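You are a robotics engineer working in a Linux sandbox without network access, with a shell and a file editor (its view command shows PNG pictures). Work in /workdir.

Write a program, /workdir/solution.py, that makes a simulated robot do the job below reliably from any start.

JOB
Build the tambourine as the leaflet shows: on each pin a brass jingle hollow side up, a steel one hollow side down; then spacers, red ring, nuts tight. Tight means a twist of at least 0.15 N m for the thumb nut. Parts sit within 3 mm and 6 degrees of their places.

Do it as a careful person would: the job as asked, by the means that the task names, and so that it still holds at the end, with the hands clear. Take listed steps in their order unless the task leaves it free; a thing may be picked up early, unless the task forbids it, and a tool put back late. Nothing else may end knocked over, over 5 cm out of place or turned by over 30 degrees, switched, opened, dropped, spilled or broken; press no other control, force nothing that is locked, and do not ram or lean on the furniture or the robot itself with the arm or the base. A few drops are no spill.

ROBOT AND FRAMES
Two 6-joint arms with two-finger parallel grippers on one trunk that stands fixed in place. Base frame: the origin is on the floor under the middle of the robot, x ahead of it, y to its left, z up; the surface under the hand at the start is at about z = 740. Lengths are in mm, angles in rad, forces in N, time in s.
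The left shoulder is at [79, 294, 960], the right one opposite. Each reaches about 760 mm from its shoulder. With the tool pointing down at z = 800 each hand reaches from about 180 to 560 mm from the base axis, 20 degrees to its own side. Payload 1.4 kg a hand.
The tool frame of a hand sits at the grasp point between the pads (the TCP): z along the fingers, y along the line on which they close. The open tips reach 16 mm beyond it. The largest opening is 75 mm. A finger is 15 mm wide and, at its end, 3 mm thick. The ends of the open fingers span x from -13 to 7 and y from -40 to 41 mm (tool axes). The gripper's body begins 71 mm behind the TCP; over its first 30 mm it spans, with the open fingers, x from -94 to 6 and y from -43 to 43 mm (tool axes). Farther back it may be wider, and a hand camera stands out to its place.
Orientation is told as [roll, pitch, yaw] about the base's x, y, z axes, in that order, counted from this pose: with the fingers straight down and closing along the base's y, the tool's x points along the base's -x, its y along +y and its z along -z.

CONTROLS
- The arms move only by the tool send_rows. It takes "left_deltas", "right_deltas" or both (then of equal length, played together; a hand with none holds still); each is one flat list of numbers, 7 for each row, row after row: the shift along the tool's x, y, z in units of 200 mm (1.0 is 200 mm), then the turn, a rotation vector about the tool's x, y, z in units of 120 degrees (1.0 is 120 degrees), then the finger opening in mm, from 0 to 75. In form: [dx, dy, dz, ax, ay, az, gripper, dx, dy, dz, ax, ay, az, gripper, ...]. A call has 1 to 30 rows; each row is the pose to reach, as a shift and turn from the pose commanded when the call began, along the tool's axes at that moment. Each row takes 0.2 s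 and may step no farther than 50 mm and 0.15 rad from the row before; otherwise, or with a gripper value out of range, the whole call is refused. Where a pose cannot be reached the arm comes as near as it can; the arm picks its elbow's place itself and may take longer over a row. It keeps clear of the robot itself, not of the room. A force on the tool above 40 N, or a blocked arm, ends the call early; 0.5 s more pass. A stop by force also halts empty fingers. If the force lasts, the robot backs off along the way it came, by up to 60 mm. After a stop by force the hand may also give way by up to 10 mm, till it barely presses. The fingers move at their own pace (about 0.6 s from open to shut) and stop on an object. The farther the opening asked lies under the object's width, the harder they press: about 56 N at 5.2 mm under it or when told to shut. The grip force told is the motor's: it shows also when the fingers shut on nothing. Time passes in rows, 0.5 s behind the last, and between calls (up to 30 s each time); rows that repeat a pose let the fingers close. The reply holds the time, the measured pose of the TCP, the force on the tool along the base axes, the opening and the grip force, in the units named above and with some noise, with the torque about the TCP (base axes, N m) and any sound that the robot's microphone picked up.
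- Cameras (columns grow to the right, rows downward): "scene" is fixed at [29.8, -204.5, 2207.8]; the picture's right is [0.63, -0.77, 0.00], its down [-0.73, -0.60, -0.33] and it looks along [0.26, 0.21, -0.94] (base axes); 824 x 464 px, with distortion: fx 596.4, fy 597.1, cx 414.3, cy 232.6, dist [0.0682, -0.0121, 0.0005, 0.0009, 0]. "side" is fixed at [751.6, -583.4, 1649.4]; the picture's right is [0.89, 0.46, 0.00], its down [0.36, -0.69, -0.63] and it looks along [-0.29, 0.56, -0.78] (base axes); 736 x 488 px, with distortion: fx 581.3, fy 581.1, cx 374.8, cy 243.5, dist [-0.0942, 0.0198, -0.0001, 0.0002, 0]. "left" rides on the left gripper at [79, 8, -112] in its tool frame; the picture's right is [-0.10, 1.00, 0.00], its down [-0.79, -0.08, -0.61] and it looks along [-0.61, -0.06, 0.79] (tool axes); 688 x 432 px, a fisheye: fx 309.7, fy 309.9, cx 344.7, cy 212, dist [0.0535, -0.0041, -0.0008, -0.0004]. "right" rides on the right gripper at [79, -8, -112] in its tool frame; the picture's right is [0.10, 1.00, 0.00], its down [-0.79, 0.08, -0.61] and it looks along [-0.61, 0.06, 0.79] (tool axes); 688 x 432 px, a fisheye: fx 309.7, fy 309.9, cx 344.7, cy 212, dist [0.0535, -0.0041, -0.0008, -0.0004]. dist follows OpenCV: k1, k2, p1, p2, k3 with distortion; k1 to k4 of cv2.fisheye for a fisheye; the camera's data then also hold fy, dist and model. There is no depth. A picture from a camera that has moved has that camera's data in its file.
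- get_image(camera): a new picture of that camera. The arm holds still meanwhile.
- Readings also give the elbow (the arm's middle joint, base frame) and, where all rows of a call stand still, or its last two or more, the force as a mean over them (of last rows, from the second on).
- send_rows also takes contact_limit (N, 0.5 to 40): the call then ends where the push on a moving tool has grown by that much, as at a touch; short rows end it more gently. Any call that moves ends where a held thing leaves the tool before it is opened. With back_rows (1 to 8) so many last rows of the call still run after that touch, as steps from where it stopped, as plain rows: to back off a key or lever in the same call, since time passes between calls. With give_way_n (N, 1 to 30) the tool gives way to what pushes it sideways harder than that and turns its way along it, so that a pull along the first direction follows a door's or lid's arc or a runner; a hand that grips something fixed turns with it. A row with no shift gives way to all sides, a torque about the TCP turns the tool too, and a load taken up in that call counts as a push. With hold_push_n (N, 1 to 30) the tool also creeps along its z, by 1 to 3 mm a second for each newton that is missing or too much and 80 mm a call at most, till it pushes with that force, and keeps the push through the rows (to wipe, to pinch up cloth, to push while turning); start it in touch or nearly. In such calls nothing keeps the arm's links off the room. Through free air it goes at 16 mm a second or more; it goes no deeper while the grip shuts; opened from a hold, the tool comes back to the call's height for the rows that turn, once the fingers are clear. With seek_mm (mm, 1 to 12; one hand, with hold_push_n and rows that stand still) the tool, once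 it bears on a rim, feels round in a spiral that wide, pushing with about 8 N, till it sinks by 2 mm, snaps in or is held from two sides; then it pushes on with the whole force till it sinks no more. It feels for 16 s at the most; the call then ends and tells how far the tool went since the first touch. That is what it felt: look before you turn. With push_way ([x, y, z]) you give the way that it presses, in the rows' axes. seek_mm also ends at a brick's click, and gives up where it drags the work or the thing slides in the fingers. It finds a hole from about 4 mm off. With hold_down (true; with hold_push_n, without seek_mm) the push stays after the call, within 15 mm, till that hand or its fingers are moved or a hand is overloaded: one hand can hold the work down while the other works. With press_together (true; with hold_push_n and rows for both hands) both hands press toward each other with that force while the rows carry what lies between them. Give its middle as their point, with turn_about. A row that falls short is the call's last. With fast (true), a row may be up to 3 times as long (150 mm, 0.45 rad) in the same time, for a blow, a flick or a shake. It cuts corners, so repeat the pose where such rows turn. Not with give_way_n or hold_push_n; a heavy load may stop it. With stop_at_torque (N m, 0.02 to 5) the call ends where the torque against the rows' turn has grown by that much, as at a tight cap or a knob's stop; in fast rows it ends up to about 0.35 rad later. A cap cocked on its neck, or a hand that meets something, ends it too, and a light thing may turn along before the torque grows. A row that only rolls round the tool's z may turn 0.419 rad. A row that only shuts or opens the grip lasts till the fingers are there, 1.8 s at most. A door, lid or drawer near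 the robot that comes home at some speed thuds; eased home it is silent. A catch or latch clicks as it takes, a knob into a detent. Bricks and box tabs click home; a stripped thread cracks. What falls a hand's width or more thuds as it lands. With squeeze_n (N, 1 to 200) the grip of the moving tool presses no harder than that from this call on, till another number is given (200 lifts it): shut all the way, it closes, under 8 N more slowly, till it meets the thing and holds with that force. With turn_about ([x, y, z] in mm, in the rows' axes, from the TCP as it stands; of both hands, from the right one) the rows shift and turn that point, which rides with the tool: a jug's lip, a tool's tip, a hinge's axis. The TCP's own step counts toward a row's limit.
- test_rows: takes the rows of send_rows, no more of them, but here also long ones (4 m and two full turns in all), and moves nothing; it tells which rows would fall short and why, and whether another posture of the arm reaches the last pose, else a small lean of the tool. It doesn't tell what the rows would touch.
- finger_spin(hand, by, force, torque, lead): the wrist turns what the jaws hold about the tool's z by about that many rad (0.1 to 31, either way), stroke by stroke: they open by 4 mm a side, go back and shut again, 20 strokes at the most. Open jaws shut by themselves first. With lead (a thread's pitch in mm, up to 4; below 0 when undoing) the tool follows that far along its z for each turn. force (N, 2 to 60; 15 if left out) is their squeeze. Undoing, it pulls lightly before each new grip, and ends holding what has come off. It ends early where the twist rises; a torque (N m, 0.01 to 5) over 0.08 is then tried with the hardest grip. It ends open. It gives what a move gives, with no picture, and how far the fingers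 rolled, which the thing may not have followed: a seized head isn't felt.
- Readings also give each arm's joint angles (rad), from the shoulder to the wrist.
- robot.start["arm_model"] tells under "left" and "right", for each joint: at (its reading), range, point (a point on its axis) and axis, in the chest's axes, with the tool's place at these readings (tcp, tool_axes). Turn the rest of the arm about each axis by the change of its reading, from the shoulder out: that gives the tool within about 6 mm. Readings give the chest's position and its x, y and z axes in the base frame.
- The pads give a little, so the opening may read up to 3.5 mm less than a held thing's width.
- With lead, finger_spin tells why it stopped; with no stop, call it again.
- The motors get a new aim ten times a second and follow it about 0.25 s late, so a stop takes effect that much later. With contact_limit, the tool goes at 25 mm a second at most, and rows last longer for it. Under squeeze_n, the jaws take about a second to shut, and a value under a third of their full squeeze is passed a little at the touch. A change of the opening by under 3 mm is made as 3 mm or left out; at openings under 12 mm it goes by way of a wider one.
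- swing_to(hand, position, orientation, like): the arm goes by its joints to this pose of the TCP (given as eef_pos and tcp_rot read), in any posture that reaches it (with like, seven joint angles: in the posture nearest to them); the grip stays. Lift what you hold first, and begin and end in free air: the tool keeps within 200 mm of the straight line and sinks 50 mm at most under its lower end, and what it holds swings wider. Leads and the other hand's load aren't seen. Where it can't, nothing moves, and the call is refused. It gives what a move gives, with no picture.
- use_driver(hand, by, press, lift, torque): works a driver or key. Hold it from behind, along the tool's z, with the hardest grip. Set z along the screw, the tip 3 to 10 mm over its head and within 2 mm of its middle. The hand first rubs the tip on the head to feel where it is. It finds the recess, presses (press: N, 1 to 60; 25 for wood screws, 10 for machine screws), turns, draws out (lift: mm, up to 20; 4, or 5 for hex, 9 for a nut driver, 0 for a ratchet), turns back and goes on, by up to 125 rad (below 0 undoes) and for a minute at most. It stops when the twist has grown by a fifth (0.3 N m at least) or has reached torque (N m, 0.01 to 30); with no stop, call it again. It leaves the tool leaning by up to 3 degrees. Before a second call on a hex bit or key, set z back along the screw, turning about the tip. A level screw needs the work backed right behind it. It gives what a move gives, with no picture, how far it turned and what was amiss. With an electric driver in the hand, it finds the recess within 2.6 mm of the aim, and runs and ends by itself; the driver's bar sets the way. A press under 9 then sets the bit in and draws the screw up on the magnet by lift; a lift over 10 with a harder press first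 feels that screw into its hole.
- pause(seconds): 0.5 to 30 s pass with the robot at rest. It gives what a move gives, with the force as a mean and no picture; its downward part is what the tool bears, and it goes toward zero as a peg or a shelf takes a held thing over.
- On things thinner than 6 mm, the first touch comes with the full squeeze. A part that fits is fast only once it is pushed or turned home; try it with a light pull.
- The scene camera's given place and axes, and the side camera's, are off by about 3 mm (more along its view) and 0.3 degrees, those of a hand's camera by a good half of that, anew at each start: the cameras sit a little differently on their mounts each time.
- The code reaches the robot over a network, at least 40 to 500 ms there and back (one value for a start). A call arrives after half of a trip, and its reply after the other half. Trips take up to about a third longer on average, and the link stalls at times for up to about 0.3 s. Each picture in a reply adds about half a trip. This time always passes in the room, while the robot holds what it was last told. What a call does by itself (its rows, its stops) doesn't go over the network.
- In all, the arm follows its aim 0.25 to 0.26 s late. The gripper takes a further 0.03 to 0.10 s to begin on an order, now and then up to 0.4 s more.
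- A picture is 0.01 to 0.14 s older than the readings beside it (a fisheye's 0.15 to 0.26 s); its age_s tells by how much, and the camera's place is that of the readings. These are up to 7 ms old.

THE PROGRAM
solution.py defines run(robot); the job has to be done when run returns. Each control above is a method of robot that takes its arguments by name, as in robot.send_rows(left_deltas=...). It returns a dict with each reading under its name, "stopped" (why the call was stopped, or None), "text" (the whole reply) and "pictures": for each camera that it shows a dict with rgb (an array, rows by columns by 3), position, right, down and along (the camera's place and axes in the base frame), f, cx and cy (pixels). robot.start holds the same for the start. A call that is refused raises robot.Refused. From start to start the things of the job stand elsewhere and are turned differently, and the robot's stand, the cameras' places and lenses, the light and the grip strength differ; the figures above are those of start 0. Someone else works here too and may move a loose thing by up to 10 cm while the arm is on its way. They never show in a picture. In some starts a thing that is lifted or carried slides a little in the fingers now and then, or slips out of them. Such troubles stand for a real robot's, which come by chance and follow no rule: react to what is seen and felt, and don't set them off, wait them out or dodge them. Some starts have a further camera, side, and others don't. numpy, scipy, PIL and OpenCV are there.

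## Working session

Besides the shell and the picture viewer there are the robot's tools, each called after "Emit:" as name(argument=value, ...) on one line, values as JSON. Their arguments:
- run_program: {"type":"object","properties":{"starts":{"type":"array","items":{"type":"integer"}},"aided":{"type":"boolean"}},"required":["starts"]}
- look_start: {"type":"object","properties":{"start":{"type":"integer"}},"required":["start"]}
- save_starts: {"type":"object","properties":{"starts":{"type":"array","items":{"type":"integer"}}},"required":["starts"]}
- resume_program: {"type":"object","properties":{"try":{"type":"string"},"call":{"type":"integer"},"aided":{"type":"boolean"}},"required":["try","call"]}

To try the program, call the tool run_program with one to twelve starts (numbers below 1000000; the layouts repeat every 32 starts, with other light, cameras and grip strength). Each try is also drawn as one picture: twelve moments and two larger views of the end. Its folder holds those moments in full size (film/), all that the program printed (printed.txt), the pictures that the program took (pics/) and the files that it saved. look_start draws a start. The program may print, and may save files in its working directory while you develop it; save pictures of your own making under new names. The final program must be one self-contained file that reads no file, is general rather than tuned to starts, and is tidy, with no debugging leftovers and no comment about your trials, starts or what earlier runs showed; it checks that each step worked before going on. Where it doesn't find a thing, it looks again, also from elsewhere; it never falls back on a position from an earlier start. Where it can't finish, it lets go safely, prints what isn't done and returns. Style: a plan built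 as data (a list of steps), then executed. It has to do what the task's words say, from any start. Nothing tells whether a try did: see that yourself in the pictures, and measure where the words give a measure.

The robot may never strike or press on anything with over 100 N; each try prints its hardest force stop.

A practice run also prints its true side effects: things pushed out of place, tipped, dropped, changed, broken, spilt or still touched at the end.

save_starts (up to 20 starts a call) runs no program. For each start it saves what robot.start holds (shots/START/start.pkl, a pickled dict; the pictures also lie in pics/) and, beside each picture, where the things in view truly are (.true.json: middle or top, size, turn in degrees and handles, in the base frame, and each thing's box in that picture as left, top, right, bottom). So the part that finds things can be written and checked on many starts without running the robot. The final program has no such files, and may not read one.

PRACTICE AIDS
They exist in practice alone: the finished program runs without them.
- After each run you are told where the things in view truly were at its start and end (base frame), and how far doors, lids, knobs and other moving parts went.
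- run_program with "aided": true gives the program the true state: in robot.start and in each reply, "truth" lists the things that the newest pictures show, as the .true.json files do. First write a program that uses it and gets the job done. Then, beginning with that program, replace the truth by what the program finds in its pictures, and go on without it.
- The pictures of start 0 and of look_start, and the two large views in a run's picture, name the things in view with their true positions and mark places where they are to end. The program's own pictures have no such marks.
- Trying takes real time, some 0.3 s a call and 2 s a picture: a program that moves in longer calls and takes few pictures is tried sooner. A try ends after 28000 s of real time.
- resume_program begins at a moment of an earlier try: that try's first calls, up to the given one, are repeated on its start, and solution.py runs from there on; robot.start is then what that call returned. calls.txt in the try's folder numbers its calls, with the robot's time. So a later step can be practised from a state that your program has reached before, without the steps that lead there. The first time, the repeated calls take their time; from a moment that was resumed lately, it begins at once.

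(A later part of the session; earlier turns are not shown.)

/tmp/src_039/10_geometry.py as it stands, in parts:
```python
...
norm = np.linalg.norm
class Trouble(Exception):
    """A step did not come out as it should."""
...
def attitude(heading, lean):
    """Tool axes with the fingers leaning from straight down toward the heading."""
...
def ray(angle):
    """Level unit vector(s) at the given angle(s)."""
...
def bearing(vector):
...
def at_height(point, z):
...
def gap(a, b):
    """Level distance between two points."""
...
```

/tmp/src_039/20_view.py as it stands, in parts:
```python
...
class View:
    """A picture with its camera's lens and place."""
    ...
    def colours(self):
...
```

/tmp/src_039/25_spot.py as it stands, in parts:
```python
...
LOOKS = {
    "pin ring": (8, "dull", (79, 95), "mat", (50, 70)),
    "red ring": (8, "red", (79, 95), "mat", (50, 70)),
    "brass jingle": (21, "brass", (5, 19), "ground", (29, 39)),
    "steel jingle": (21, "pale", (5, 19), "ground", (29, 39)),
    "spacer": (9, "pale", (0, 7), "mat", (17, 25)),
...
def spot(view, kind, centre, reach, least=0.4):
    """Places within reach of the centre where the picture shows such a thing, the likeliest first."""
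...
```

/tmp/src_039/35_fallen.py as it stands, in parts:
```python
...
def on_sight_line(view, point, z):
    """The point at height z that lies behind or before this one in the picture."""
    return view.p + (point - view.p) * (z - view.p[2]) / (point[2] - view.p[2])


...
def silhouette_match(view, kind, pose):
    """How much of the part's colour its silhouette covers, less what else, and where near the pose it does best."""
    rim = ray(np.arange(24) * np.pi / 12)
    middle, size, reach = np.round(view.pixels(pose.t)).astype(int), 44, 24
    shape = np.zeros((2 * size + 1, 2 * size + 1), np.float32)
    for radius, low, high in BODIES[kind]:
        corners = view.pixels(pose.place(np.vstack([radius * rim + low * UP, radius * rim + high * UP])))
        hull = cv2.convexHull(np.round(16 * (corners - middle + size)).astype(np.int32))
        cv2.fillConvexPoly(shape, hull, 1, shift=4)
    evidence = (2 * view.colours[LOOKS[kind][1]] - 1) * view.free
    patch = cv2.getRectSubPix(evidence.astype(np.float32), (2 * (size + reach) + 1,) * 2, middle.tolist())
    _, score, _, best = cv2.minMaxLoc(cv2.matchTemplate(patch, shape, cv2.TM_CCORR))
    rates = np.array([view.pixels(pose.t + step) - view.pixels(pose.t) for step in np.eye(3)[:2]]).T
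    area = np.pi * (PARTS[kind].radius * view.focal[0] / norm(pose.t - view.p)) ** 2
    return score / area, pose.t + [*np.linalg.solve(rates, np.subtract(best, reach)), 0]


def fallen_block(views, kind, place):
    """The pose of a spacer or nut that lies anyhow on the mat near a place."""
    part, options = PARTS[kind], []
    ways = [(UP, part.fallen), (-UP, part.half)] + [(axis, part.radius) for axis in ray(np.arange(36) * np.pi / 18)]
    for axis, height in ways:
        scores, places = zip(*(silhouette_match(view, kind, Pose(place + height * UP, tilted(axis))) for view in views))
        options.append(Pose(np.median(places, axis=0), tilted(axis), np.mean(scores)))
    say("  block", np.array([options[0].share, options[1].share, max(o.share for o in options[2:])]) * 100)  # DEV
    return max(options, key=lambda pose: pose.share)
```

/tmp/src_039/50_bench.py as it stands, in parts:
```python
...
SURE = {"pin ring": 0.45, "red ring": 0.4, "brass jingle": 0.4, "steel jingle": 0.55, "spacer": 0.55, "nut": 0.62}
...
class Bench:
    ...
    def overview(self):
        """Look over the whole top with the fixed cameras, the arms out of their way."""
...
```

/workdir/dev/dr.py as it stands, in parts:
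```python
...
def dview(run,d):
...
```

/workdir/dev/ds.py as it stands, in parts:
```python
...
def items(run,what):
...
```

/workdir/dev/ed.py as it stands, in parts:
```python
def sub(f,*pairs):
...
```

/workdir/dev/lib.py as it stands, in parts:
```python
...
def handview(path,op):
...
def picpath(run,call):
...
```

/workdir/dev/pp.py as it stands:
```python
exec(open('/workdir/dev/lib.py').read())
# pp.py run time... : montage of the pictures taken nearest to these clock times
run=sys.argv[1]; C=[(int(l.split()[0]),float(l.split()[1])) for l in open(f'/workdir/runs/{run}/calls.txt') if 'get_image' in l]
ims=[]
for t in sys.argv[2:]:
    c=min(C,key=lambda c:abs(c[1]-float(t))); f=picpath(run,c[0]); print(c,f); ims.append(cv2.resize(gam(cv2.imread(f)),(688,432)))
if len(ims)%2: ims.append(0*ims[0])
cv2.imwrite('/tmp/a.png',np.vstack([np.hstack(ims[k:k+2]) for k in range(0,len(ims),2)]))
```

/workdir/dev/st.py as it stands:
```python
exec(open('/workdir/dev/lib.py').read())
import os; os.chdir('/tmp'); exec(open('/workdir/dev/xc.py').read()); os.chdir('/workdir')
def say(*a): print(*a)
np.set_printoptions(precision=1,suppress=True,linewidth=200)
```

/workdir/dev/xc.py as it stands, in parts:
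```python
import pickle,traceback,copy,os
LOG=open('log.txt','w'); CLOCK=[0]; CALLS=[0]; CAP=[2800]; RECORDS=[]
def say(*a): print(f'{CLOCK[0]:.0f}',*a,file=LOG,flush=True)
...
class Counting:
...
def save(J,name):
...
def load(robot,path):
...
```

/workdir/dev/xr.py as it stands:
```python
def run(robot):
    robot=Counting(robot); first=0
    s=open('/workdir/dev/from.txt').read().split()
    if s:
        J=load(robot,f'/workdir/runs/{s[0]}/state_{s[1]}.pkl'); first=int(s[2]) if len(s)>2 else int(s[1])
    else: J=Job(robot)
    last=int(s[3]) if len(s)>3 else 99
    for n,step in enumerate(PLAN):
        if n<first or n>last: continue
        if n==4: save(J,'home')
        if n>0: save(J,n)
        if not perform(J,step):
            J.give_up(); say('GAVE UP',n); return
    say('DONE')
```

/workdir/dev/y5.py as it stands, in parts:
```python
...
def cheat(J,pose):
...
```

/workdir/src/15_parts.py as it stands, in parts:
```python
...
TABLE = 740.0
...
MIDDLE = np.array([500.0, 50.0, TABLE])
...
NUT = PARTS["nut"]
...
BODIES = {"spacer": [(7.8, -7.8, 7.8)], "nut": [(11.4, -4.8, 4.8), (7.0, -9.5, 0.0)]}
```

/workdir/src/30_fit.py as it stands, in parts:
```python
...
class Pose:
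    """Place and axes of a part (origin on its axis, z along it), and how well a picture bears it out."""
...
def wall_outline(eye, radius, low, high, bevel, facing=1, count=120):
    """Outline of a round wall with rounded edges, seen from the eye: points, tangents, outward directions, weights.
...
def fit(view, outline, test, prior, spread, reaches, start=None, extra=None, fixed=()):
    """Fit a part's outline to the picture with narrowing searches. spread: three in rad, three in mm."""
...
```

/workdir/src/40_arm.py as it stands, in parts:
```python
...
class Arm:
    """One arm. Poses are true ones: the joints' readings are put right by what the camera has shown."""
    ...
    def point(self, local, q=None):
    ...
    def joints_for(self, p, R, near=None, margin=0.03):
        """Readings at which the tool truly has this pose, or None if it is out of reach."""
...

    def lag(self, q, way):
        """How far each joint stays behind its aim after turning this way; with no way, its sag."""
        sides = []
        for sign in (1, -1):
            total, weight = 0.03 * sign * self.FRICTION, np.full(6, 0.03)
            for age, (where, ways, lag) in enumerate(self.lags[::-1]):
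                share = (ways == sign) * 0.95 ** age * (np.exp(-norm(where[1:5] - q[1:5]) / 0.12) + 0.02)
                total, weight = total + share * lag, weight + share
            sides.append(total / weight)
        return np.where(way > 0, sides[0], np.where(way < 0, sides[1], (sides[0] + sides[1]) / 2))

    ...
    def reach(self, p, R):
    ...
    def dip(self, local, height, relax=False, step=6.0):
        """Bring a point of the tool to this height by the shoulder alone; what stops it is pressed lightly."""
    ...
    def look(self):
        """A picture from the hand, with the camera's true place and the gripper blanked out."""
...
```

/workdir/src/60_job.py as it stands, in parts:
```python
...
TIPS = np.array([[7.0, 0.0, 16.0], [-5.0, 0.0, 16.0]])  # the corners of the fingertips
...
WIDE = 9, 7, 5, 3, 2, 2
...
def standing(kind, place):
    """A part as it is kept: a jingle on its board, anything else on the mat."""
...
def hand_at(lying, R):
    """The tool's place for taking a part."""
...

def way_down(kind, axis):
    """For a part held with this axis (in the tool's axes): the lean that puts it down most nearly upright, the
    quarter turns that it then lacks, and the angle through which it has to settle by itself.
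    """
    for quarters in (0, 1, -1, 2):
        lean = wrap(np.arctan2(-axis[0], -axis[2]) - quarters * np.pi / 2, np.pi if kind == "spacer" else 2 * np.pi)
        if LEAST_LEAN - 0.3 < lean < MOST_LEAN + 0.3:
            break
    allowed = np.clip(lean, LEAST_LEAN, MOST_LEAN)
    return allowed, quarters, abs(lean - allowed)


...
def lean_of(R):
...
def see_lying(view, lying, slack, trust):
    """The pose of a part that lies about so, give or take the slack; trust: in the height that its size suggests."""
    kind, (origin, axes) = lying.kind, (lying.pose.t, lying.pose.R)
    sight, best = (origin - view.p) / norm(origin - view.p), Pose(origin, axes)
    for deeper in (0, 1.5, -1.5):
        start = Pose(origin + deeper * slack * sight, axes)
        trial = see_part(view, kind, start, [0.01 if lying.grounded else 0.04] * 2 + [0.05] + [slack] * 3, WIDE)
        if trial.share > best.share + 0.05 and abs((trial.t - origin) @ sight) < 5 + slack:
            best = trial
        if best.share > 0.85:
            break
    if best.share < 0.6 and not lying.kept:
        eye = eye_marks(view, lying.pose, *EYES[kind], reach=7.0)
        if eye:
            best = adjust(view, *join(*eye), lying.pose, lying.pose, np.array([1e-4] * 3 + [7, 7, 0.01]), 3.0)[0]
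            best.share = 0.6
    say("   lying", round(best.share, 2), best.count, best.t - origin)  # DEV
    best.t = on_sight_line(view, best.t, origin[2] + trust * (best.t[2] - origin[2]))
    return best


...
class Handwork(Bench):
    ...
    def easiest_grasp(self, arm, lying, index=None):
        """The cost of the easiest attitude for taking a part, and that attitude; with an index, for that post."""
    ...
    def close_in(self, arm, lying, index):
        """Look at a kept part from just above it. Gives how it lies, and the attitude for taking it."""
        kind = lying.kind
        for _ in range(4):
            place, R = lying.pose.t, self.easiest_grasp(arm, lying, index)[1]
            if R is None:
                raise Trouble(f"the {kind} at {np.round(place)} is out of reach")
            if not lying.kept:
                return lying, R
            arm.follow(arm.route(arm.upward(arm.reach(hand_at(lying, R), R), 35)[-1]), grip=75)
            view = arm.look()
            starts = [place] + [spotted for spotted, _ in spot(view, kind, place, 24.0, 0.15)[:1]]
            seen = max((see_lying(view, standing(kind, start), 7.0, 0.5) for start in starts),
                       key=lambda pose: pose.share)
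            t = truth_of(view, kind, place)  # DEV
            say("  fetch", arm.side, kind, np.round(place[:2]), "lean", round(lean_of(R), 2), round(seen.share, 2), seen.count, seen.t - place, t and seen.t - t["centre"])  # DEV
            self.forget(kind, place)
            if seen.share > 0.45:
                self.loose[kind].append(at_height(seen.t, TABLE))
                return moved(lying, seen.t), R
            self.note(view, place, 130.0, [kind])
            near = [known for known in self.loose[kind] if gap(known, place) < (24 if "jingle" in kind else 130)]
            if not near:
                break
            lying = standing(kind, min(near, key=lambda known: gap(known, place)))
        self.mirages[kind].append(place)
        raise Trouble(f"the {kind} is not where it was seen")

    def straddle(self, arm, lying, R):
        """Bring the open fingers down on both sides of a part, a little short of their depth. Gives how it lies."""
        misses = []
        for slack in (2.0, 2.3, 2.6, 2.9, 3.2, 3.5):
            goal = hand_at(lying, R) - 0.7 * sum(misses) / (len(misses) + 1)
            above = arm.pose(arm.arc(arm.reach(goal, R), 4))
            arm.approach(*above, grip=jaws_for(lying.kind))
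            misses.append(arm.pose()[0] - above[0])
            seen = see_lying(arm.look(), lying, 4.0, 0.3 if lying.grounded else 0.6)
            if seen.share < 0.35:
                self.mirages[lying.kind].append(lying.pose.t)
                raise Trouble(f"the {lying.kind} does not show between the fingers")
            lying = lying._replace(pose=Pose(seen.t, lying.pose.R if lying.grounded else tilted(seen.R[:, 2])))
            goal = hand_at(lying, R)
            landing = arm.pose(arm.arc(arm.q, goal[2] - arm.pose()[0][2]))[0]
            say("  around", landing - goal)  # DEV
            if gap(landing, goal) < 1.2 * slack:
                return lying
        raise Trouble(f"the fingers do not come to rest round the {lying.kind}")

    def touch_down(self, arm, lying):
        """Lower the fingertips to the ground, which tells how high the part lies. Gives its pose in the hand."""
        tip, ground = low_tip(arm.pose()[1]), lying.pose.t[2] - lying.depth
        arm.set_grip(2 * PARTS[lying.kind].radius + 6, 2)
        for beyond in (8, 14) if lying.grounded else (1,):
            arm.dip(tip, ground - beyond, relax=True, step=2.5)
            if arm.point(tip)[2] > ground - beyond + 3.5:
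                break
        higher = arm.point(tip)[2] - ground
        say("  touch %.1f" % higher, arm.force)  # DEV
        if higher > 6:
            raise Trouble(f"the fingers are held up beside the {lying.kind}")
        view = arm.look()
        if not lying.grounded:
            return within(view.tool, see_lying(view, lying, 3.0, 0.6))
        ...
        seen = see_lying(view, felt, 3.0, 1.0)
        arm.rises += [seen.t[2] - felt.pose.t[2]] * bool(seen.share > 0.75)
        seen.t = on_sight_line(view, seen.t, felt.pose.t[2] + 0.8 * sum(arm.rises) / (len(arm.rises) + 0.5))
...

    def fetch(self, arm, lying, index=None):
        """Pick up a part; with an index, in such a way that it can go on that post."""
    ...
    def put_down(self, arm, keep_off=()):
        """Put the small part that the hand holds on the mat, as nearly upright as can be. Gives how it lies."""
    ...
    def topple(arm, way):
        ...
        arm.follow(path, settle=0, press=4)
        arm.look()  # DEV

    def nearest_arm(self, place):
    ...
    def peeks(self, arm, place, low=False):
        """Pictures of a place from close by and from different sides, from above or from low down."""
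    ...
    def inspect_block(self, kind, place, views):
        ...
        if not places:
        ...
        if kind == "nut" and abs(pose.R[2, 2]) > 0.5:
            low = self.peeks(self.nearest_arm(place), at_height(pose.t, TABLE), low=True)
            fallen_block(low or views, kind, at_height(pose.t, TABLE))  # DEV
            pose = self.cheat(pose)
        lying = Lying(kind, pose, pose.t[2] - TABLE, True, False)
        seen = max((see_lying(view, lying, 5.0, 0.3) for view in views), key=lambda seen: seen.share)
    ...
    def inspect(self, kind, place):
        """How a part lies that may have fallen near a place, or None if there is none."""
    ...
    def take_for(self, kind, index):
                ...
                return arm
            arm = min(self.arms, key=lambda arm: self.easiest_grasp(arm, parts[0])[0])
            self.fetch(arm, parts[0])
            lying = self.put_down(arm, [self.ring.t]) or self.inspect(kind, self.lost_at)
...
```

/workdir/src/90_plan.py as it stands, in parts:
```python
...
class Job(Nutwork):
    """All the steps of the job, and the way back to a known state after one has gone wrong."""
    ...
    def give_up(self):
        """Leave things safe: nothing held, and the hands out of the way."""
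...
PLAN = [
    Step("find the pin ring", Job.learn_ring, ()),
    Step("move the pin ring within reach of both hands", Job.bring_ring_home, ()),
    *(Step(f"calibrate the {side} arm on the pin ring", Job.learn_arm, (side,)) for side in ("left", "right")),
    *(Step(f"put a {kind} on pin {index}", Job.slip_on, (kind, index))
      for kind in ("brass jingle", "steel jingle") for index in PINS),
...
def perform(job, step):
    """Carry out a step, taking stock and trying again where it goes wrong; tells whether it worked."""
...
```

View /tmp/a.png

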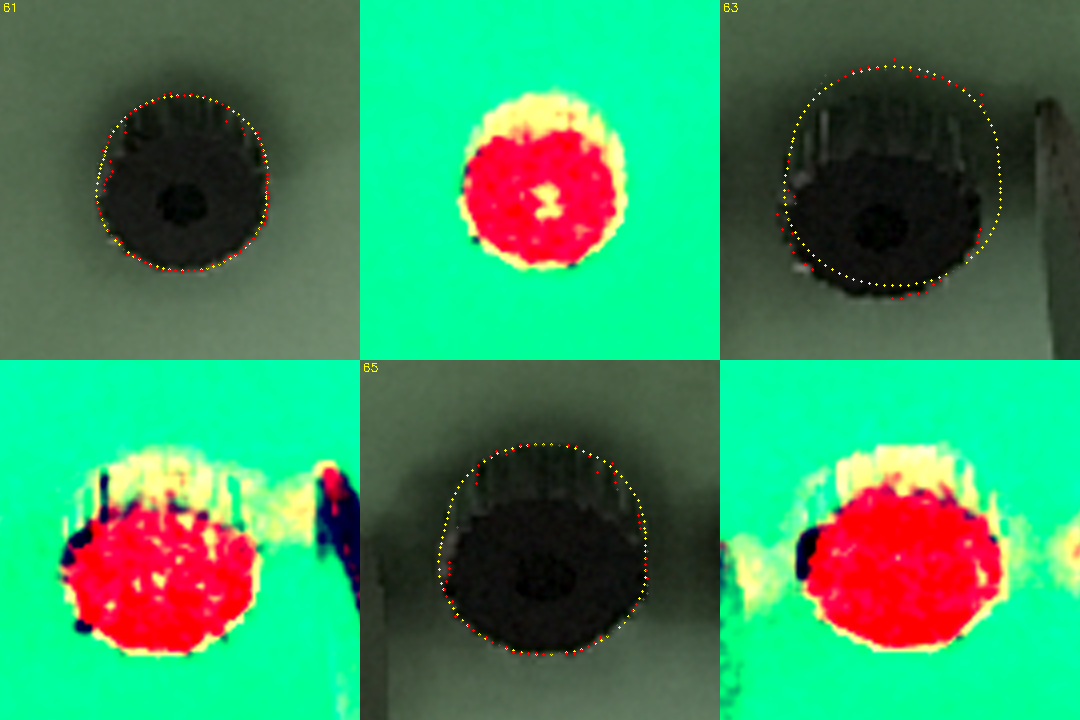

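```bash
cd /workdir; cat dev/ed.py; cat dev/i5.py; python - <<'E'
exec(open('dev/ed.py').read())
sub('src/35_fallen.py',('''    evidence = (2 * view.colours[LOOKS[kind][1]] - 1) * view.free
''','''    evidence = (2 * np.maximum(view.colours[LOOKS[kind][1]], 1 - view.colours["mat"]) - 1) * view.free
'''))
sub('src/60_job.py',('''            low = self.peeks(self.nearest_arm(place), at_height(pose.t, TABLE), low=True)
            fallen_block(low or views, kind, at_height(pose.t, TABLE))  # DEV
            pose = self.cheat(pose)
''','''            place = at_height(pose.t, TABLE)  # which way up it is shows only from low down
            pose = fallen_block(self.peeks(self.nearest_arm(place), place, low=True) or views, kind, place)
'''),
('''    if best.share < 0.6 and not lying.kept:
        eye''','''    if best.share < 0.75 and kind == "nut" and lean_of(axes) < 0.1:  # its wall may merge with its shadow
        face = fit(view, lambda eye: wall_outline(eye, NUT.radius, None, NUT.half, 1.1), nut_edge, Pose(origin),
                   [0.01, 0.01, 0.01, slack, slack, 0.5], (14, *WIDE))
        best = max(best, face, key=lambda pose: pose.share)
    if best.share < 0.6 and kind in BODIES and lean_of(axes) > 1:
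        share, place = silhouette_match(view, kind, lying.pose)
        best = Pose(place, axes, min(share, 0.6))
    elif best.share < 0.6 and not lying.kept:
        eye'''))
E
cat > dev/i7.py <<'E'
exec(open('/workdir/dev/dr.py').read())
ims=[]
for call,op in ((61,75),(63,43),(65,43)):
    v=handview(picpath('040_start0',call),op)
    P=spot(v,'nut',np.array([246,299,740.]),60,.1)[0][0]
    for d in ((0,0,0),(4,0,0),(-4,0,0),(0,4,0),(0,-4,0)):
        s=see_lying(v,standing('nut',P+d),4.,.3); print(s.t)
for run in ('040_start1','040_start2'):
    R=pickle.load(open(f'runs/{run}/records.pkl','rb')); G={}
    for d in R:
        if 'peek' in d: G.setdefault((d['peek'],tuple(d['place'])),[]).append(dview(run,d))
    for (low,P),vs in G.items(): print(run,low,len(vs),end=' '); fallen_block(vs,'nut',at_height(P,740))
E
python dev/i7.py | paste - - | cut -c1-150; python dev/i5.py | tail -40 | cut -c1-140
```

```text
def sub(f,*pairs):
    s=open(f).read()
    for a,b in pairs:
        assert a in s,(f,a); s=s.replace(a,b)
    open(f,'w').write(s)
def cut(f,a,b,new=''):
    s=open(f).read(); i=s.index(a); j=s.index(b,i) if b else len(s); open(f,'w').write(s[:i]+new+s[j:])
exec(open('/workdir/dev/dr.py').read())
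import time
lab={k:'side' for k in '14:8 19:6 2:5 3:8 9:6 10:9'.split()}; lab.update({k:'FLIP' for k in '13:6 14:7 14:9 19:7'.split()})
def say(*a): global S; S=a[1]
for kind in('nut','spacer'):
  for run,n,d in drops([kind]):
    V=[dview(run,x) for x in d['views']]
    s=[p for v in V for p,_ in spot(v,kind,d['place'],60.,.1)[:1]]
    if not s: print(run[9:],n,'none'); continue
    t0=time.time(); p=fallen_block(V,kind,np.median(s,axis=0)); print(kind,f'{run[9:]}:{n}',len(V),lab.get(f'{run[9:]}:{n}','up'),S,p.R[:,2],'%.1f'%(time.time()-t0))
   lying 0.89 82 [ 0.5 -1.5 -2.6]	[234.  299.2 748.7]
   lying 0.89 82 [-3.5 -1.5 -2.7]	[234.  299.2 748.7]
   lying 0.9 83 [ 4.4 -1.5 -2.6]	[234.  299.2 748.7]
   lying 0.9 83 [ 0.4 -5.4 -2.5]	[234.  299.2 748.8]
   lying 0.89 82 [ 0.5  2.4 -2.7]	[234.  299.2 748.7]
   lying 0.86 57 [ 0.  -1.3 -0.3]	[237.3 302.9 749.4]
   lying 0.86 57 [-4.  -1.4 -0.3]	[237.3 302.9 749.4]
   lying 0.86 57 [ 4.  -1.3 -0.2]	[237.3 302.9 749.4]
   lying 0.86 57 [ 0.  -5.3 -0.2]	[237.3 302.9 749.4]
   lying 0.86 57 [ 0.   2.6 -0.3]	[237.3 302.9 749.4]
   lying 0.79 50 [-0.5  0.9 -0.1]	[238.5 309.1 749.5]
   lying 0.79 50 [-4.5  0.9 -0.1]	[238.5 309.1 749.5]
   lying 0.79 50 [ 3.5  0.9 -0.1]	[238.5 309.2 749.5]
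   lying 0.79 50 [-0.5 -3.1 -0. ]	[238.5 309.2 749.5]
   lying 0.79 50 [-0.5  4.8 -0.1]	[238.5 309.1 749.5]
040_start1 False 3   block [89.6 97.3 87.6]	040_start1 True 3   block [86.9 84.5 75.4]
040_start1 False 3   block [38.8 45.  61.9]	040_start1 False 3   block [75.  83.4 79.7]
040_start1 True 3   block [79.4 86.  74. ]	040_start1 False 3   block [54.  60.6 74.9]
040_start2 False 3   block [ 93.7 101.3  89.4]	040_start2 True 2   block [94.3 91.7 83.3]
040_start2 False 3   block [55.5 62.1 75.2]	040_start2 False 3   block [82.3 90.5 83.1]
040_start2 True 2   block [85.3 94.6 82.4]	040_start2 False 3   block [56.6 62.8 76.5]
040_start2 False 3   block [ 93.2 101.5  89.2]	040_start2 True 2   block [93.9 91.8 83.9]
nut 10:7 3 up [104.5 107.6  94.7] [ 0. -0. -1.] 0.2
nut 10:9 3 side [56.  61.6 71. ] [ 1.  -0.2 -0. ] 0.2
nut 13:6 3 FLIP [79.5 86.2 81.8] [ 0. -0. -1.] 0.2
nut 13:8 3 up [104.5 111.3  98.2] [ 0. -0. -1.] 0.2
nut 14:7 3 FLIP [72.5 80.3 77.5] [ 0. -0. -1.] 0.2
nut 14:9 3 FLIP [73.3 81.7 79.4] [ 0. -0. -1.] 0.2
nut 19:7 3 FLIP [74.4 82.7 80.3] [ 0. -0. -1.] 0.2
nut 19:9 3 up [77.5 83.2 80.3] [ 0. -0. -1.] 0.2
nut 2:6 3 up [ 93.4 100.7  89. ] [ 0. -0. -1.] 0.2
nut 3:7 3 up [81.1 88.9 83.2] [ 0. -0. -1.] 0.2
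nut 3:9 3 up [92.3 99.1 88.4] [ 0. -0. -1.] 0.2
nut 5:5 3 up [81.5 88.7 81. ] [ 0. -0. -1.] 0.2
nut 5:7 3 up [87.7 94.6 87.9] [ 0. -0. -1.] 0.2
nut 7:8 3 up [89.1 97.5 88. ] [ 0. -0. -1.] 0.2
nut 9:7 3 up [103.5 106.1  93.9] [ 0. -0. -1.] 0.2
nut 9:9 3 up [90.1 98.2 87.3] [ 0. -0. -1.] 0.2
spacer 10:6 3 up [141.1 141.1 124.6] [ 0. -0.  1.] 0.2
spacer 10:8 3 up [140.7 140.7 125.5] [ 0. -0.  1.] 0.3
spacer 13:5 3 up [145.8 145.8 126.7] [ 0. -0.  1.] 0.2
spacer 13:7 3 up [144.7 144.7 128. ] [ 0. -0.  1.] 0.2
spacer 14:6 3 up [73.  73.  64.1] [ 0. -0.  1.] 0.2
spacer 14:8 3 side [128.2 128.2 145.3] [-0.6 -0.8  0. ] 0.2
spacer 19:6 3 side [125.2 125.2 139.5] [ 0.9 -0.3  0. ] 0.2
spacer 19:8 3 up [128.4 128.4 113.6] [ 0. -0.  1.] 0.2
spacer 2:5 3 side [135.3 135.3 153.3] [-0.8  0.6 -0. ] 0.2
spacer 3:6 3 up [122.4 122.4 110.1] [ 0. -0.  1.] 0.2
spacer 3:8 3 side [126.7 126.7 149.1] [0.5 0.9 0. ] 0.2
spacer 5:4 1 up [98.6 98.6 93.4] [ 0. -0.  1.] 0.1
spacer 5:6 3 up [126.7 126.7 110.2] [ 0. -0.  1.] 0.2
spacer 7:5 3 up [127.9 127.9 111.6] [ 0. -0.  1.] 0.2
spacer 7:7 3 up [134.3 134.3 114.7] [ 0. -0.  1.] 0.2
spacer 9:6 1 side [111.9 111.9 132.2] [ 0.9 -0.3  0. ] 0.1
spacer 9:8 3 up [129.6 129.6 114.4] [ 0. -0.  1.] 0.2
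```

```bash
cd /workdir; python - <<'E'
exec(open('dev/ed.py').read())
sub('src/35_fallen.py',('''    say("  block",''','''    options[0].share += 0.02  # more parts land upright than not
    say("  block",'''))
E
cat > dev/k2.py <<'E'
exec(open('/workdir/dev/st.py').read())
class Rb: pass
for n in (6,26):
    r=Rb(); r.start=pickle.load(open(f'shots/{n}/start.pkl','rb')); a=Arm(r,'left'); print(a.shoulder,a.chain.range.T.round(2).tolist())
    for cam in ('scene','side'):
        if cam in r.start['pictures']:
            v=View(r.start['pictures'][cam]); print(cam,[(k,p[:2].round(),round(gap(p,a.shoulder))) for k in('nut','spacer') for p,_ in spot(v,k,MIDDLE,750,SURE[k]) if gap(p,a.shoulder)>620])
np.set_printoptions(precision=2)
for lean in (.8,.86,.92,.98):
  for h in (2,6):
    R=attitude(0,lean); best=None
    for d in np.arange(660,760,1.):
        p=at_height(a.shoulder+[d,0,0],TABLE+h)-R@TIPS[0]; q=a.joints_for(p,R)
        if q is not None: best=d,q,p
    d,q,p=best; print(lean,h,'low tip',d,'upper tip %.0f'%(d+12*np.cos(lean)),'corner %.1f'%((p+R@[93,0,-103])[2]-TABLE),q,[a.joints_for(p-[k,0,0],R)[2].round(2) for k in(2,5,10,20)])
E
python dev/k2.py
```

```text
[ 60.1 300.  919.1] [[-2.58, -1.54, 0.03, -1.54, 0.03, -2.06], [3.02, 2.06, 3.05, 1.54, 3.11, 2.06]]
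scene [('spacer', array([733.,  65.]), 713)]
side [('nut', array([ 205., -387.]), 702), ('spacer', array([721.,  58.]), 704)]
[ 60.  300.  919.1] [[-2.58, -1.54, 0.03, -1.54, 0.03, -2.06], [3.02, 2.06, 3.05, 1.54, 3.11, 2.06]]
scene [('nut', array([723., 592.]), 725), ('spacer', array([712., 208.]), 659)]
side [('nut', array([730., 586.]), 728), ('spacer', array([712., 204.]), 659)]
0.8 2 low tip 685.0 upper tip 693 corner 23.2 [-0.    1.57  0.24  0.51  1.57 -0.  ] [np.float64(0.39), np.float64(0.5), np.float64(0.62), np.float64(0.79)]
0.8 6 low tip 685.0 upper tip 693 corner 27.2 [-0.    1.56  0.24  0.52  1.57 -0.  ] [np.float64(0.39), np.float64(0.5), np.float64(0.62), np.float64(0.79)]
0.86 2 low tip 697.0 upper tip 705 corner 14.5 [-0.    1.58  0.25  0.43  1.57 -0.  ] [np.float64(0.41), np.float64(0.52), np.float64(0.63), np.float64(0.8)]
0.86 6 low tip 697.0 upper tip 705 corner 18.5 [-0.    1.56  0.27  0.43  1.57 -0.  ] [np.float64(0.42), np.float64(0.52), np.float64(0.63), np.float64(0.8)]
0.92 2 low tip 709.0 upper tip 716 corner 5.7 [-0.    1.61  0.24  0.35  1.57 -0.  ] [np.float64(0.4), np.float64(0.51), np.float64(0.63), np.float64(0.79)]
0.92 6 low tip 709.0 upper tip 716 corner 9.7 [-0.    1.6   0.24  0.36  1.57 -0.  ] [np.float64(0.41), np.float64(0.51), np.float64(0.63), np.float64(0.8)]
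0.98 2 low tip 720.0 upper tip 727 corner -3.1 [-0.    1.63  0.24  0.27  1.57 -0.  ] [np.float64(0.39), np.float64(0.5), np.float64(0.62), np.float64(0.79)]
0.98 6 low tip 720.0 upper tip 727 corner 0.9 [-0.    1.62  0.24  0.28  1.57 -0.  ] [np.float64(0.41), np.float64(0.51), np.float64(0.63), np.float64(0.79)]
```

```bash
cd /workdir; python - <<'E'
exec(open('dev/ed.py').read())
sub('src/40_arm.py',('''    def lag(self, q, way):''','''    def within_reach(self, p, R):
        """This place of the tool, drawn in a little if the arm cannot stretch so far."""
        outward = ray(bearing(p - self.shoulder))
        short = next((short for short in range(16) if self.joints_for(p + (3 - short) * outward, R) is not None), 0)
        return p - short * outward

    def lag(self, q, way):'''))
sub('src/60_job.py',('''def way_down(kind, axis):''','''def at_stretch(arm, lying):
    """How to take a part at the very end of the arm's reach, and the attitude: leaning till the camera meets the mat."""
    lean = np.clip(0.86 + (gap(lying.pose.t, arm.shoulder) - 693) / 195, 0.8, 1.0)
    depth = max(lying.depth - max(0, 145 * (lean - 0.945)), 1)
    return lying._replace(depth=depth), attitude(bearing(lying.pose.t - arm.shoulder), lean)


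def way_down(kind, axis):'''),
('''            if R is None:
                raise Trouble(f"the {kind} at {np.round(place)} is out of reach")
''','''            if R is None and index is None and 660 < gap(place, arm.shoulder) < 742:
                lying, R = at_stretch(arm, lying)
            if R is None:
                raise Trouble(f"the {kind} at {np.round(place)} is out of reach")
'''),
('''arm.reach(hand_at(lying, R), R), 35)[-1]), grip=75)''','''arm.reach(arm.within_reach(hand_at(lying, R), R), R), 35)[-1]), grip=75)'''),
('''            goal = hand_at(lying, R) - 0.7 * sum(misses) / (len(misses) + 1)
''','''            goal = arm.within_reach(hand_at(lying, R) - 0.7 * sum(misses) / (len(misses) + 1), R)
'''),
('''            goal = hand_at(lying, R)
            landing''','''            goal = arm.within_reach(hand_at(lying, R), R)
            landing'''),
('''            arm = min(self.arms, key=lambda arm: self.easiest_grasp(arm, parts[0])[0])
''','''            arm = min(self.arms, key=lambda arm: (self.easiest_grasp(arm, parts[0])[0], gap(arm.shoulder, parts[0].pose.t)))
'''),
('''        arm.look()  # DEV
''',''))
E
cat > dev/y6.py <<'E'
def run(robot):
    robot=Counting(robot); J=Job(robot); CAP[0]=600
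    for step in PLAN[:3]:
        if not perform(J,step): return
    save(J,'home'); J.overview()
    kind,place=max(((k,p) for k in('nut','spacer') for p in J.loose[k]),key=lambda o:min(gap(o[1],a.shoulder) for a in J.arms)); say('FAR',kind,place,gap(place,J.left.shoulder))
    try:
        J.fetch(J.left,standing(kind,place)); l=J.put_down(J.left,[J.ring.t]); say(l); say(J.inspect(kind,J.lost_at))
    except Trouble as e: say('TROUBLE',e)
    J.give_up(); say('DONE')
E
./build.sh dev/xc.py dev/y6.py
```

```text
(no output)
```

Emit:
run_program(starts=[6,26,58])

```text
start 6: the program ran to its end; ended at 198 s after 69 calls; force stops 0; side effects: none; picture: runs/041_start6/film.png
truly, at the start (base frame, mm): pin ring middle [512.0, 142.0, 763.0], turned -95.0 degrees; top ring middle [576.0, 472.0, 745.0], turned 19.0 degrees; brass jingle middle [347.0, -57.0, 761.0], turned -93.0 degrees; steel jingle middle [503.0, -66.0, 761.0], turned -93.0 degrees; brass jingle middle [343.0, -134.0, 761.0], turned -93.0 degrees; steel jingle middle [498.0, -144.0, 761.0], turned -93.0 degrees; brass jingle middle [338.0, -212.0, 761.0], turned -93.0 degrees; steel jingle middle [494.0, -222.0, 761.0], turned -93.0 degrees; brass jingle middle [425.0, -61.0, 761.0], turned -93.0 degrees; steel jingle middle [581.0, -70.0, 761.0], turned -93.0 degrees; brass jingle middle [421.0, -139.0, 761.0], turned -93.0 degrees; steel jingle middle [576.0, -148.0, 761.0], turned -93.0 degrees; brass jingle middle [416.0, -217.0, 761.0], turned -93.0 degrees; steel jingle middle [572.0, -226.0, 761.0], turned -93.0 degrees; spacer middle [728.0, 64.0, 748.0], turned -96.0 degrees; spacer middle [375.0, 238.0, 748.0], turned 31.0 degrees
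truly, at the end (base frame, mm): pin ring middle [336.0, 100.0, 763.0], turned -77.0 degrees; top ring middle [576.0, 472.0, 745.0], turned 19.0 degrees; brass jingle middle [347.0, -57.0, 761.0], turned -93.0 degrees; steel jingle middle [503.0, -66.0, 761.0], turned -93.0 degrees; brass jingle middle [343.0, -134.0, 761.0], turned -93.0 degrees; steel jingle middle [498.0, -144.0, 761.0], turned -93.0 degrees; brass jingle middle [338.0, -212.0, 761.0], turned -93.0 degrees; steel jingle middle [494.0, -222.0, 761.0], turned -93.0 degrees; brass jingle middle [425.0, -61.0, 761.0], turned -93.0 degrees; steel jingle middle [581.0, -70.0, 761.0], turned -93.0 degrees; brass jingle middle [421.0, -139.0, 761.0], turned -93.0 degrees; steel jingle middle [576.0, -148.0, 761.0], turned -93.0 degrees; brass jingle middle [416.0, -217.0, 761.0], turned -93.0 degrees; steel jingle middle [572.0, -226.0, 761.0], turned -93.0 degrees; spacer middle [497.0, 178.0, 748.0], turned -100.0 degrees; spacer middle [375.0, 238.0, 748.0], turned 31.0 degrees

start 26: the program ran to its end; ended at 220 s after 87 calls; force stops 0; side effects: none; picture: runs/041_start26/film.png
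truly, at the start (base frame, mm): pin ring middle [555.0, 143.0, 763.0], turned -87.0 degrees; top ring middle [637.0, 404.0, 745.0], turned 77.0 degrees; brass jingle middle [410.0, -26.0, 761.0], turned -95.0 degrees; steel jingle middle [566.0, -39.0, 761.0], turned -95.0 degrees; brass jingle middle [404.0, -104.0, 761.0], turned -95.0 degrees; steel jingle middle [559.0, -117.0, 761.0], turned -95.0 degrees; brass jingle middle [398.0, -182.0, 761.0], turned -95.0 degrees; steel jingle middle [553.0, -195.0, 761.0], turned -95.0 degrees; brass jingle middle [488.0, -33.0, 761.0], turned -95.0 degrees; steel jingle middle [644.0, -46.0, 761.0], turned -95.0 degrees; brass jingle middle [482.0, -111.0, 761.0], turned -95.0 degrees; steel jingle middle [637.0, -123.0, 761.0], turned -95.0 degrees; brass jingle middle [475.0, -188.0, 761.0], turned -95.0 degrees; steel jingle middle [631.0, -201.0, 761.0], turned -95.0 degrees; spacer middle [404.0, 472.0, 748.0], turned 127.0 degrees; spacer middle [714.0, 203.0, 748.0], turned -44.0 degrees
truly, at the end (base frame, mm): pin ring middle [339.0, 117.0, 763.0], turned -82.0 degrees; top ring middle [637.0, 404.0, 745.0], turned 77.0 degrees; brass jingle middle [410.0, -26.0, 761.0], turned -95.0 degrees; steel jingle middle [566.0, -39.0, 761.0], turned -95.0 degrees; brass jingle middle [404.0, -104.0, 761.0], turned -95.0 degrees; steel jingle middle [559.0, -117.0, 761.0], turned -95.0 degrees; brass jingle middle [398.0, -182.0, 761.0], turned -95.0 degrees; steel jingle middle [553.0, -195.0, 761.0], turned -95.0 degrees; brass jingle middle [488.0, -33.0, 761.0], turned -95.0 degrees; steel jingle middle [644.0, -46.0, 761.0], turned -95.0 degrees; brass jingle middle [482.0, -111.0, 761.0], turned -95.0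 degrees; steel jingle middle [637.0, -123.0, 761.0], turned -95.0 degrees; brass jingle middle [475.0, -188.0, 761.0], turned -95.0 degrees; steel jingle middle [631.0, -201.0, 761.0], turned -95.0 degrees; spacer middle [404.0, 472.0, 748.0], turned 127.0 degrees; spacer middle [714.0, 203.0, 748.0], turned -44.0 degrees
move the pin ring within reach of both hands: the left hand stopped: stopped in row 6 (left hand): the held thing left the tool; the commanded pose is now the measured one

start 58: the program ran to its end; ended at 175 s after 74 calls; force stops 0; side effects: none; picture: runs/041_start58/film.png
truly, at the start (base frame, mm): pin ring middle [555.0, 143.0, 763.0], turned -87.0 degrees; top ring middle [637.0, 404.0, 745.0], turned 77.0 degrees; brass jingle middle [410.0, -26.0, 761.0], turned -95.0 degrees; steel jingle middle [566.0, -39.0, 761.0], turned -95.0 degrees; brass jingle middle [404.0, -104.0, 761.0], turned -95.0 degrees; steel jingle middle [559.0, -117.0, 761.0], turned -95.0 degrees; brass jingle middle [398.0, -182.0, 761.0], turned -95.0 degrees; steel jingle middle [553.0, -195.0, 761.0], turned -95.0 degrees; brass jingle middle [488.0, -33.0, 761.0], turned -95.0 degrees; steel jingle middle [644.0, -46.0, 761.0], turned -95.0 degrees; brass jingle middle [482.0, -111.0, 761.0], turned -95.0 degrees; steel jingle middle [637.0, -123.0, 761.0], turned -95.0 degrees; brass jingle middle [475.0, -188.0, 761.0], turned -95.0 degrees; steel jingle middle [631.0, -201.0, 761.0], turned -95.0 degrees; spacer middle [404.0, 472.0, 748.0], turned 127.0 degrees; spacer middle [714.0, 203.0, 748.0], turned -44.0 degrees
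truly, at the end (base frame, mm): pin ring middle [333.0, 126.0, 763.0], turned -79.0 degrees; top ring middle [637.0, 404.0, 745.0], turned 77.0 degrees; brass jingle middle [410.0, -26.0, 761.0], turned -95.0 degrees; steel jingle middle [566.0, -39.0, 761.0], turned -95.0 degrees; brass jingle middle [404.0, -104.0, 761.0], turned -95.0 degrees; steel jingle middle [559.0, -117.0, 761.0], turned -95.0 degrees; brass jingle middle [398.0, -182.0, 761.0], turned -95.0 degrees; steel jingle middle [553.0, -195.0, 761.0], turned -95.0 degrees; brass jingle middle [488.0, -33.0, 761.0], turned -95.0 degrees; steel jingle middle [644.0, -46.0, 761.0], turned -95.0 degrees; brass jingle middle [482.0, -111.0, 761.0], turned -95.0 degrees; steel jingle middle [637.0, -123.0, 761.0], turned -95.0 degrees; brass jingle middle [475.0, -188.0, 761.0], turned -95.0 degrees; steel jingle middle [631.0, -201.0, 761.0], turned -95.0 degrees; spacer middle [404.0, 472.0, 748.0], turned 127.0 degrees; spacer middle [714.0, 203.0, 748.0], turned -44.0 degrees
```

```bash
cd /workdir; for s in 6 26 58; do echo == $s; awk '/FAR/{p=1} p' runs/041_start$s/log.txt | cut -c1-170 | head -n 30; done; python dev/pp.py 041_start26 $(awk '/FAR/{p=1} p&&/around|touch/{print $1}' runs/041_start26/log.txt | tail -2) >/dev/null
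```

```text
== 6
132 FAR spacer [733.1  64.9 740. ] 712.908953549005
143    lying 0.97 77 [-1.2 -0.9  0.8]
143    lying 0.0 0 [0. 0. 0.]
143   fetch left spacer [733.  65.] lean 0.96 0.97 77 [-0.1 -1.3  0.4] None
147   approach left [  0.1   1.  -19.5   7.8   1.4   1.4] [ 2.5 -0.8  6.2]
147    lying 0.85 67 [-2.5  0.8 -0.4]
147   around [ 5.5 -1.8  0.1]
152   approach left [ -0.5 -18.6  10.1   2.2  -0.8  -0.6] [ 0.9 -0.1  8. ]
152    lying 0.77 61 [ 3.8 -2.6 -0.7]
152   around [-1.7  1.8  0.1]
157   touch 4.6 [-1.2  0.  -1.2]
157    lying 0.31 16 [-1.3 -2.3 -0.8]
159   closed 14.2 [11.1 -3.1  0.4]
161   put spacer [484. 184. 740.] lean 0.84 0 depth 8.9 heading -0.20
168   approach left [-2.1 -9.6  1.4 12.9  1.4 -0.8] [-0.9  1.4  1.8]
175 Lying(kind='spacer', pose=<<run_path>.Pose object at 0x7f7e6e66cc20>, depth=8.0, grounded=True, kept=True)
181   approach left [ 0.6 -0.8 -0.9 -3.7  2.1  3.5] [ 1.3 -0.3  0.3]
186   approach left [ 2.  -4.3  6.9 -4.6  0.4  0.2] [-0.5 -0.7  0.2]
192   approach left [-0.2 -4.1  3.  -1.7 -1.7  3.5] [-0.2 -0.3  1. ]
192   block [138.8 136.8 117.9]
192    lying 1.0 79 [-0.  -0.3 -0.8]
192    lying 0.94 74 [-0.5  0.3  0.5]
192    lying 0.97 77 [-0.5  1.7  2.6]
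192   inspected 1.0 [498.5 177.7 748. ] [  0.  -0. 100.]
192 Lying(kind='spacer', pose=<<run_path>.Pose object at 0x7f7e6e66c6e0>, depth=np.float64(8.0), grounded=True, kept=False)
198 DONE
== 26
188 FAR nut [723.4 592.2 740. ] 724.946538607629
198    lying 0.83 76 [-2.6 -0.5  0.5]
198    lying 0.83 76 [-3.6 -1.   0.5]
198   fetch left nut [723. 592.] lean 1.0 0.83 76 [-1.9 -0.2  0.2] None
203   approach left [ 0.8 -0.3 10.4 -7.   2.5  2.5] [-0.7 -0.7 -3. ]
203    lying 0.8 74 [-0.4 -2.   0.4]
203   around [-0.5  1.8  0. ]
207   touch 3.9 [-3.4 -0.8  0.4]
207    lying 0.8 66 [-4.6 -1.3 -5.4]
210   closed 0.0 [ 39.1   3.1 -35.4]
212 TROUBLE the fingers missed the nut
220 DONE
== 58
143 FAR nut [729.7 577.9 740. ] 724.9406680651266
153    lying 0.3 19 [-0.1  5.   0. ]
153    lying 0.51 32 [-0.2  1.8  0. ]
153   fetch left nut [730. 578.] lean 1.0 0.51 32 [-16.1   5.    0. ] None
157   approach left [-0.8 -5.4 -9.2 12.1 -0.3  0.6] [0.8 0.9 5.4]
157    lying 0.87 55 [ 2.9 -0.6  0.7]
157   around [-8.1 -0.7  0.1]
161   approach left [  0.1  -0.  -12.3  17.7  -3.7   1.4] [-0.1 -0.8  2.1]
161    lying 0.83 76 [4.1 0.6 0.3]
161   around [-1.3 -0.2  0. ]
165   touch -3.0 [ 0.2 -0.5  3.3]
165    lying 0.8 59 [-6.1 -1.8  3.2]
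167   closed 21.7 [-32.8  -3.9  72.4]
168   put nut [468. 464. 740.] lean 0.84 0 depth 11.1 heading -0.00
170 ADRIFT left stopped in row 5 (left hand): the held thing left the tool; the commanded pose is now the measured one "\nright_elbow: [44.1, -287.9, 1221.0]\nleft joints
170 TROUBLE the left hand stopped: stopped in row 5 (left hand): the held thing left the tool; the commanded pose is now the measured one
175 DONE
```

View /tmp/a.png

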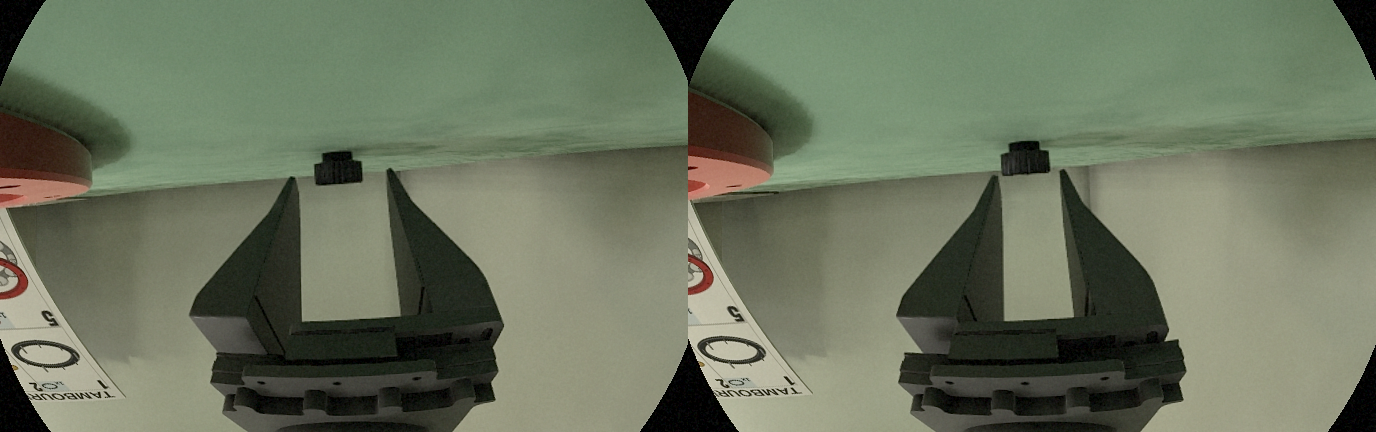

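```bash
cd /workdir; python - <<'E'
exec(open('dev/ed.py').read())
sub('src/35_fallen.py',('''    """The point at height z that lies behind or before this one in the picture."""
    return view.p + (point - view.p) * (z - view.p[2]) / (point[2] - view.p[2])
''','''    """The point at height z that lies behind or before this one in the picture; a level sight line tells little."""
    sight = (point - view.p) / norm(point - view.p)
    return point + sight * (z - point[2]) * sight[2] / max(sight[2] ** 2, 0.16)
'''))
sub('src/60_job.py',('''        for beyond in (8, 14) if lying.grounded else (1,):
            arm.dip(tip, ground - beyond, relax=True, step=2.5)
            if arm.point(tip)[2] > ground - beyond + 3.5:
''','''        give = max(1.0, gap(lying.pose.t, arm.shoulder) / 480) ** 2  # the farther out, the softer the arm
        for beyond in (8, 14) if lying.grounded else (1,):
            arm.dip(tip, ground - give * beyond, relax=True, step=2.5 * give)
            if arm.point(tip)[2] > ground - give * (beyond - 3.5):
'''),
('''* bool(seen.share > 0.75)''','''* bool(seen.share > 0.75 and lean_of(view.tool[1]) < 0.7)'''),
('''/ 195, 0.8, 1.0)''','''/ 195, 0.8, 0.99)'''))
E
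: > dev/from.txt; sed -i 's/CAP=\[2800\]/CAP=[2700]/' dev/xc.py; ./build.sh dev/xc.py dev/xr.py; cp -r src /tmp/src_042
```

```text
(no output)
```

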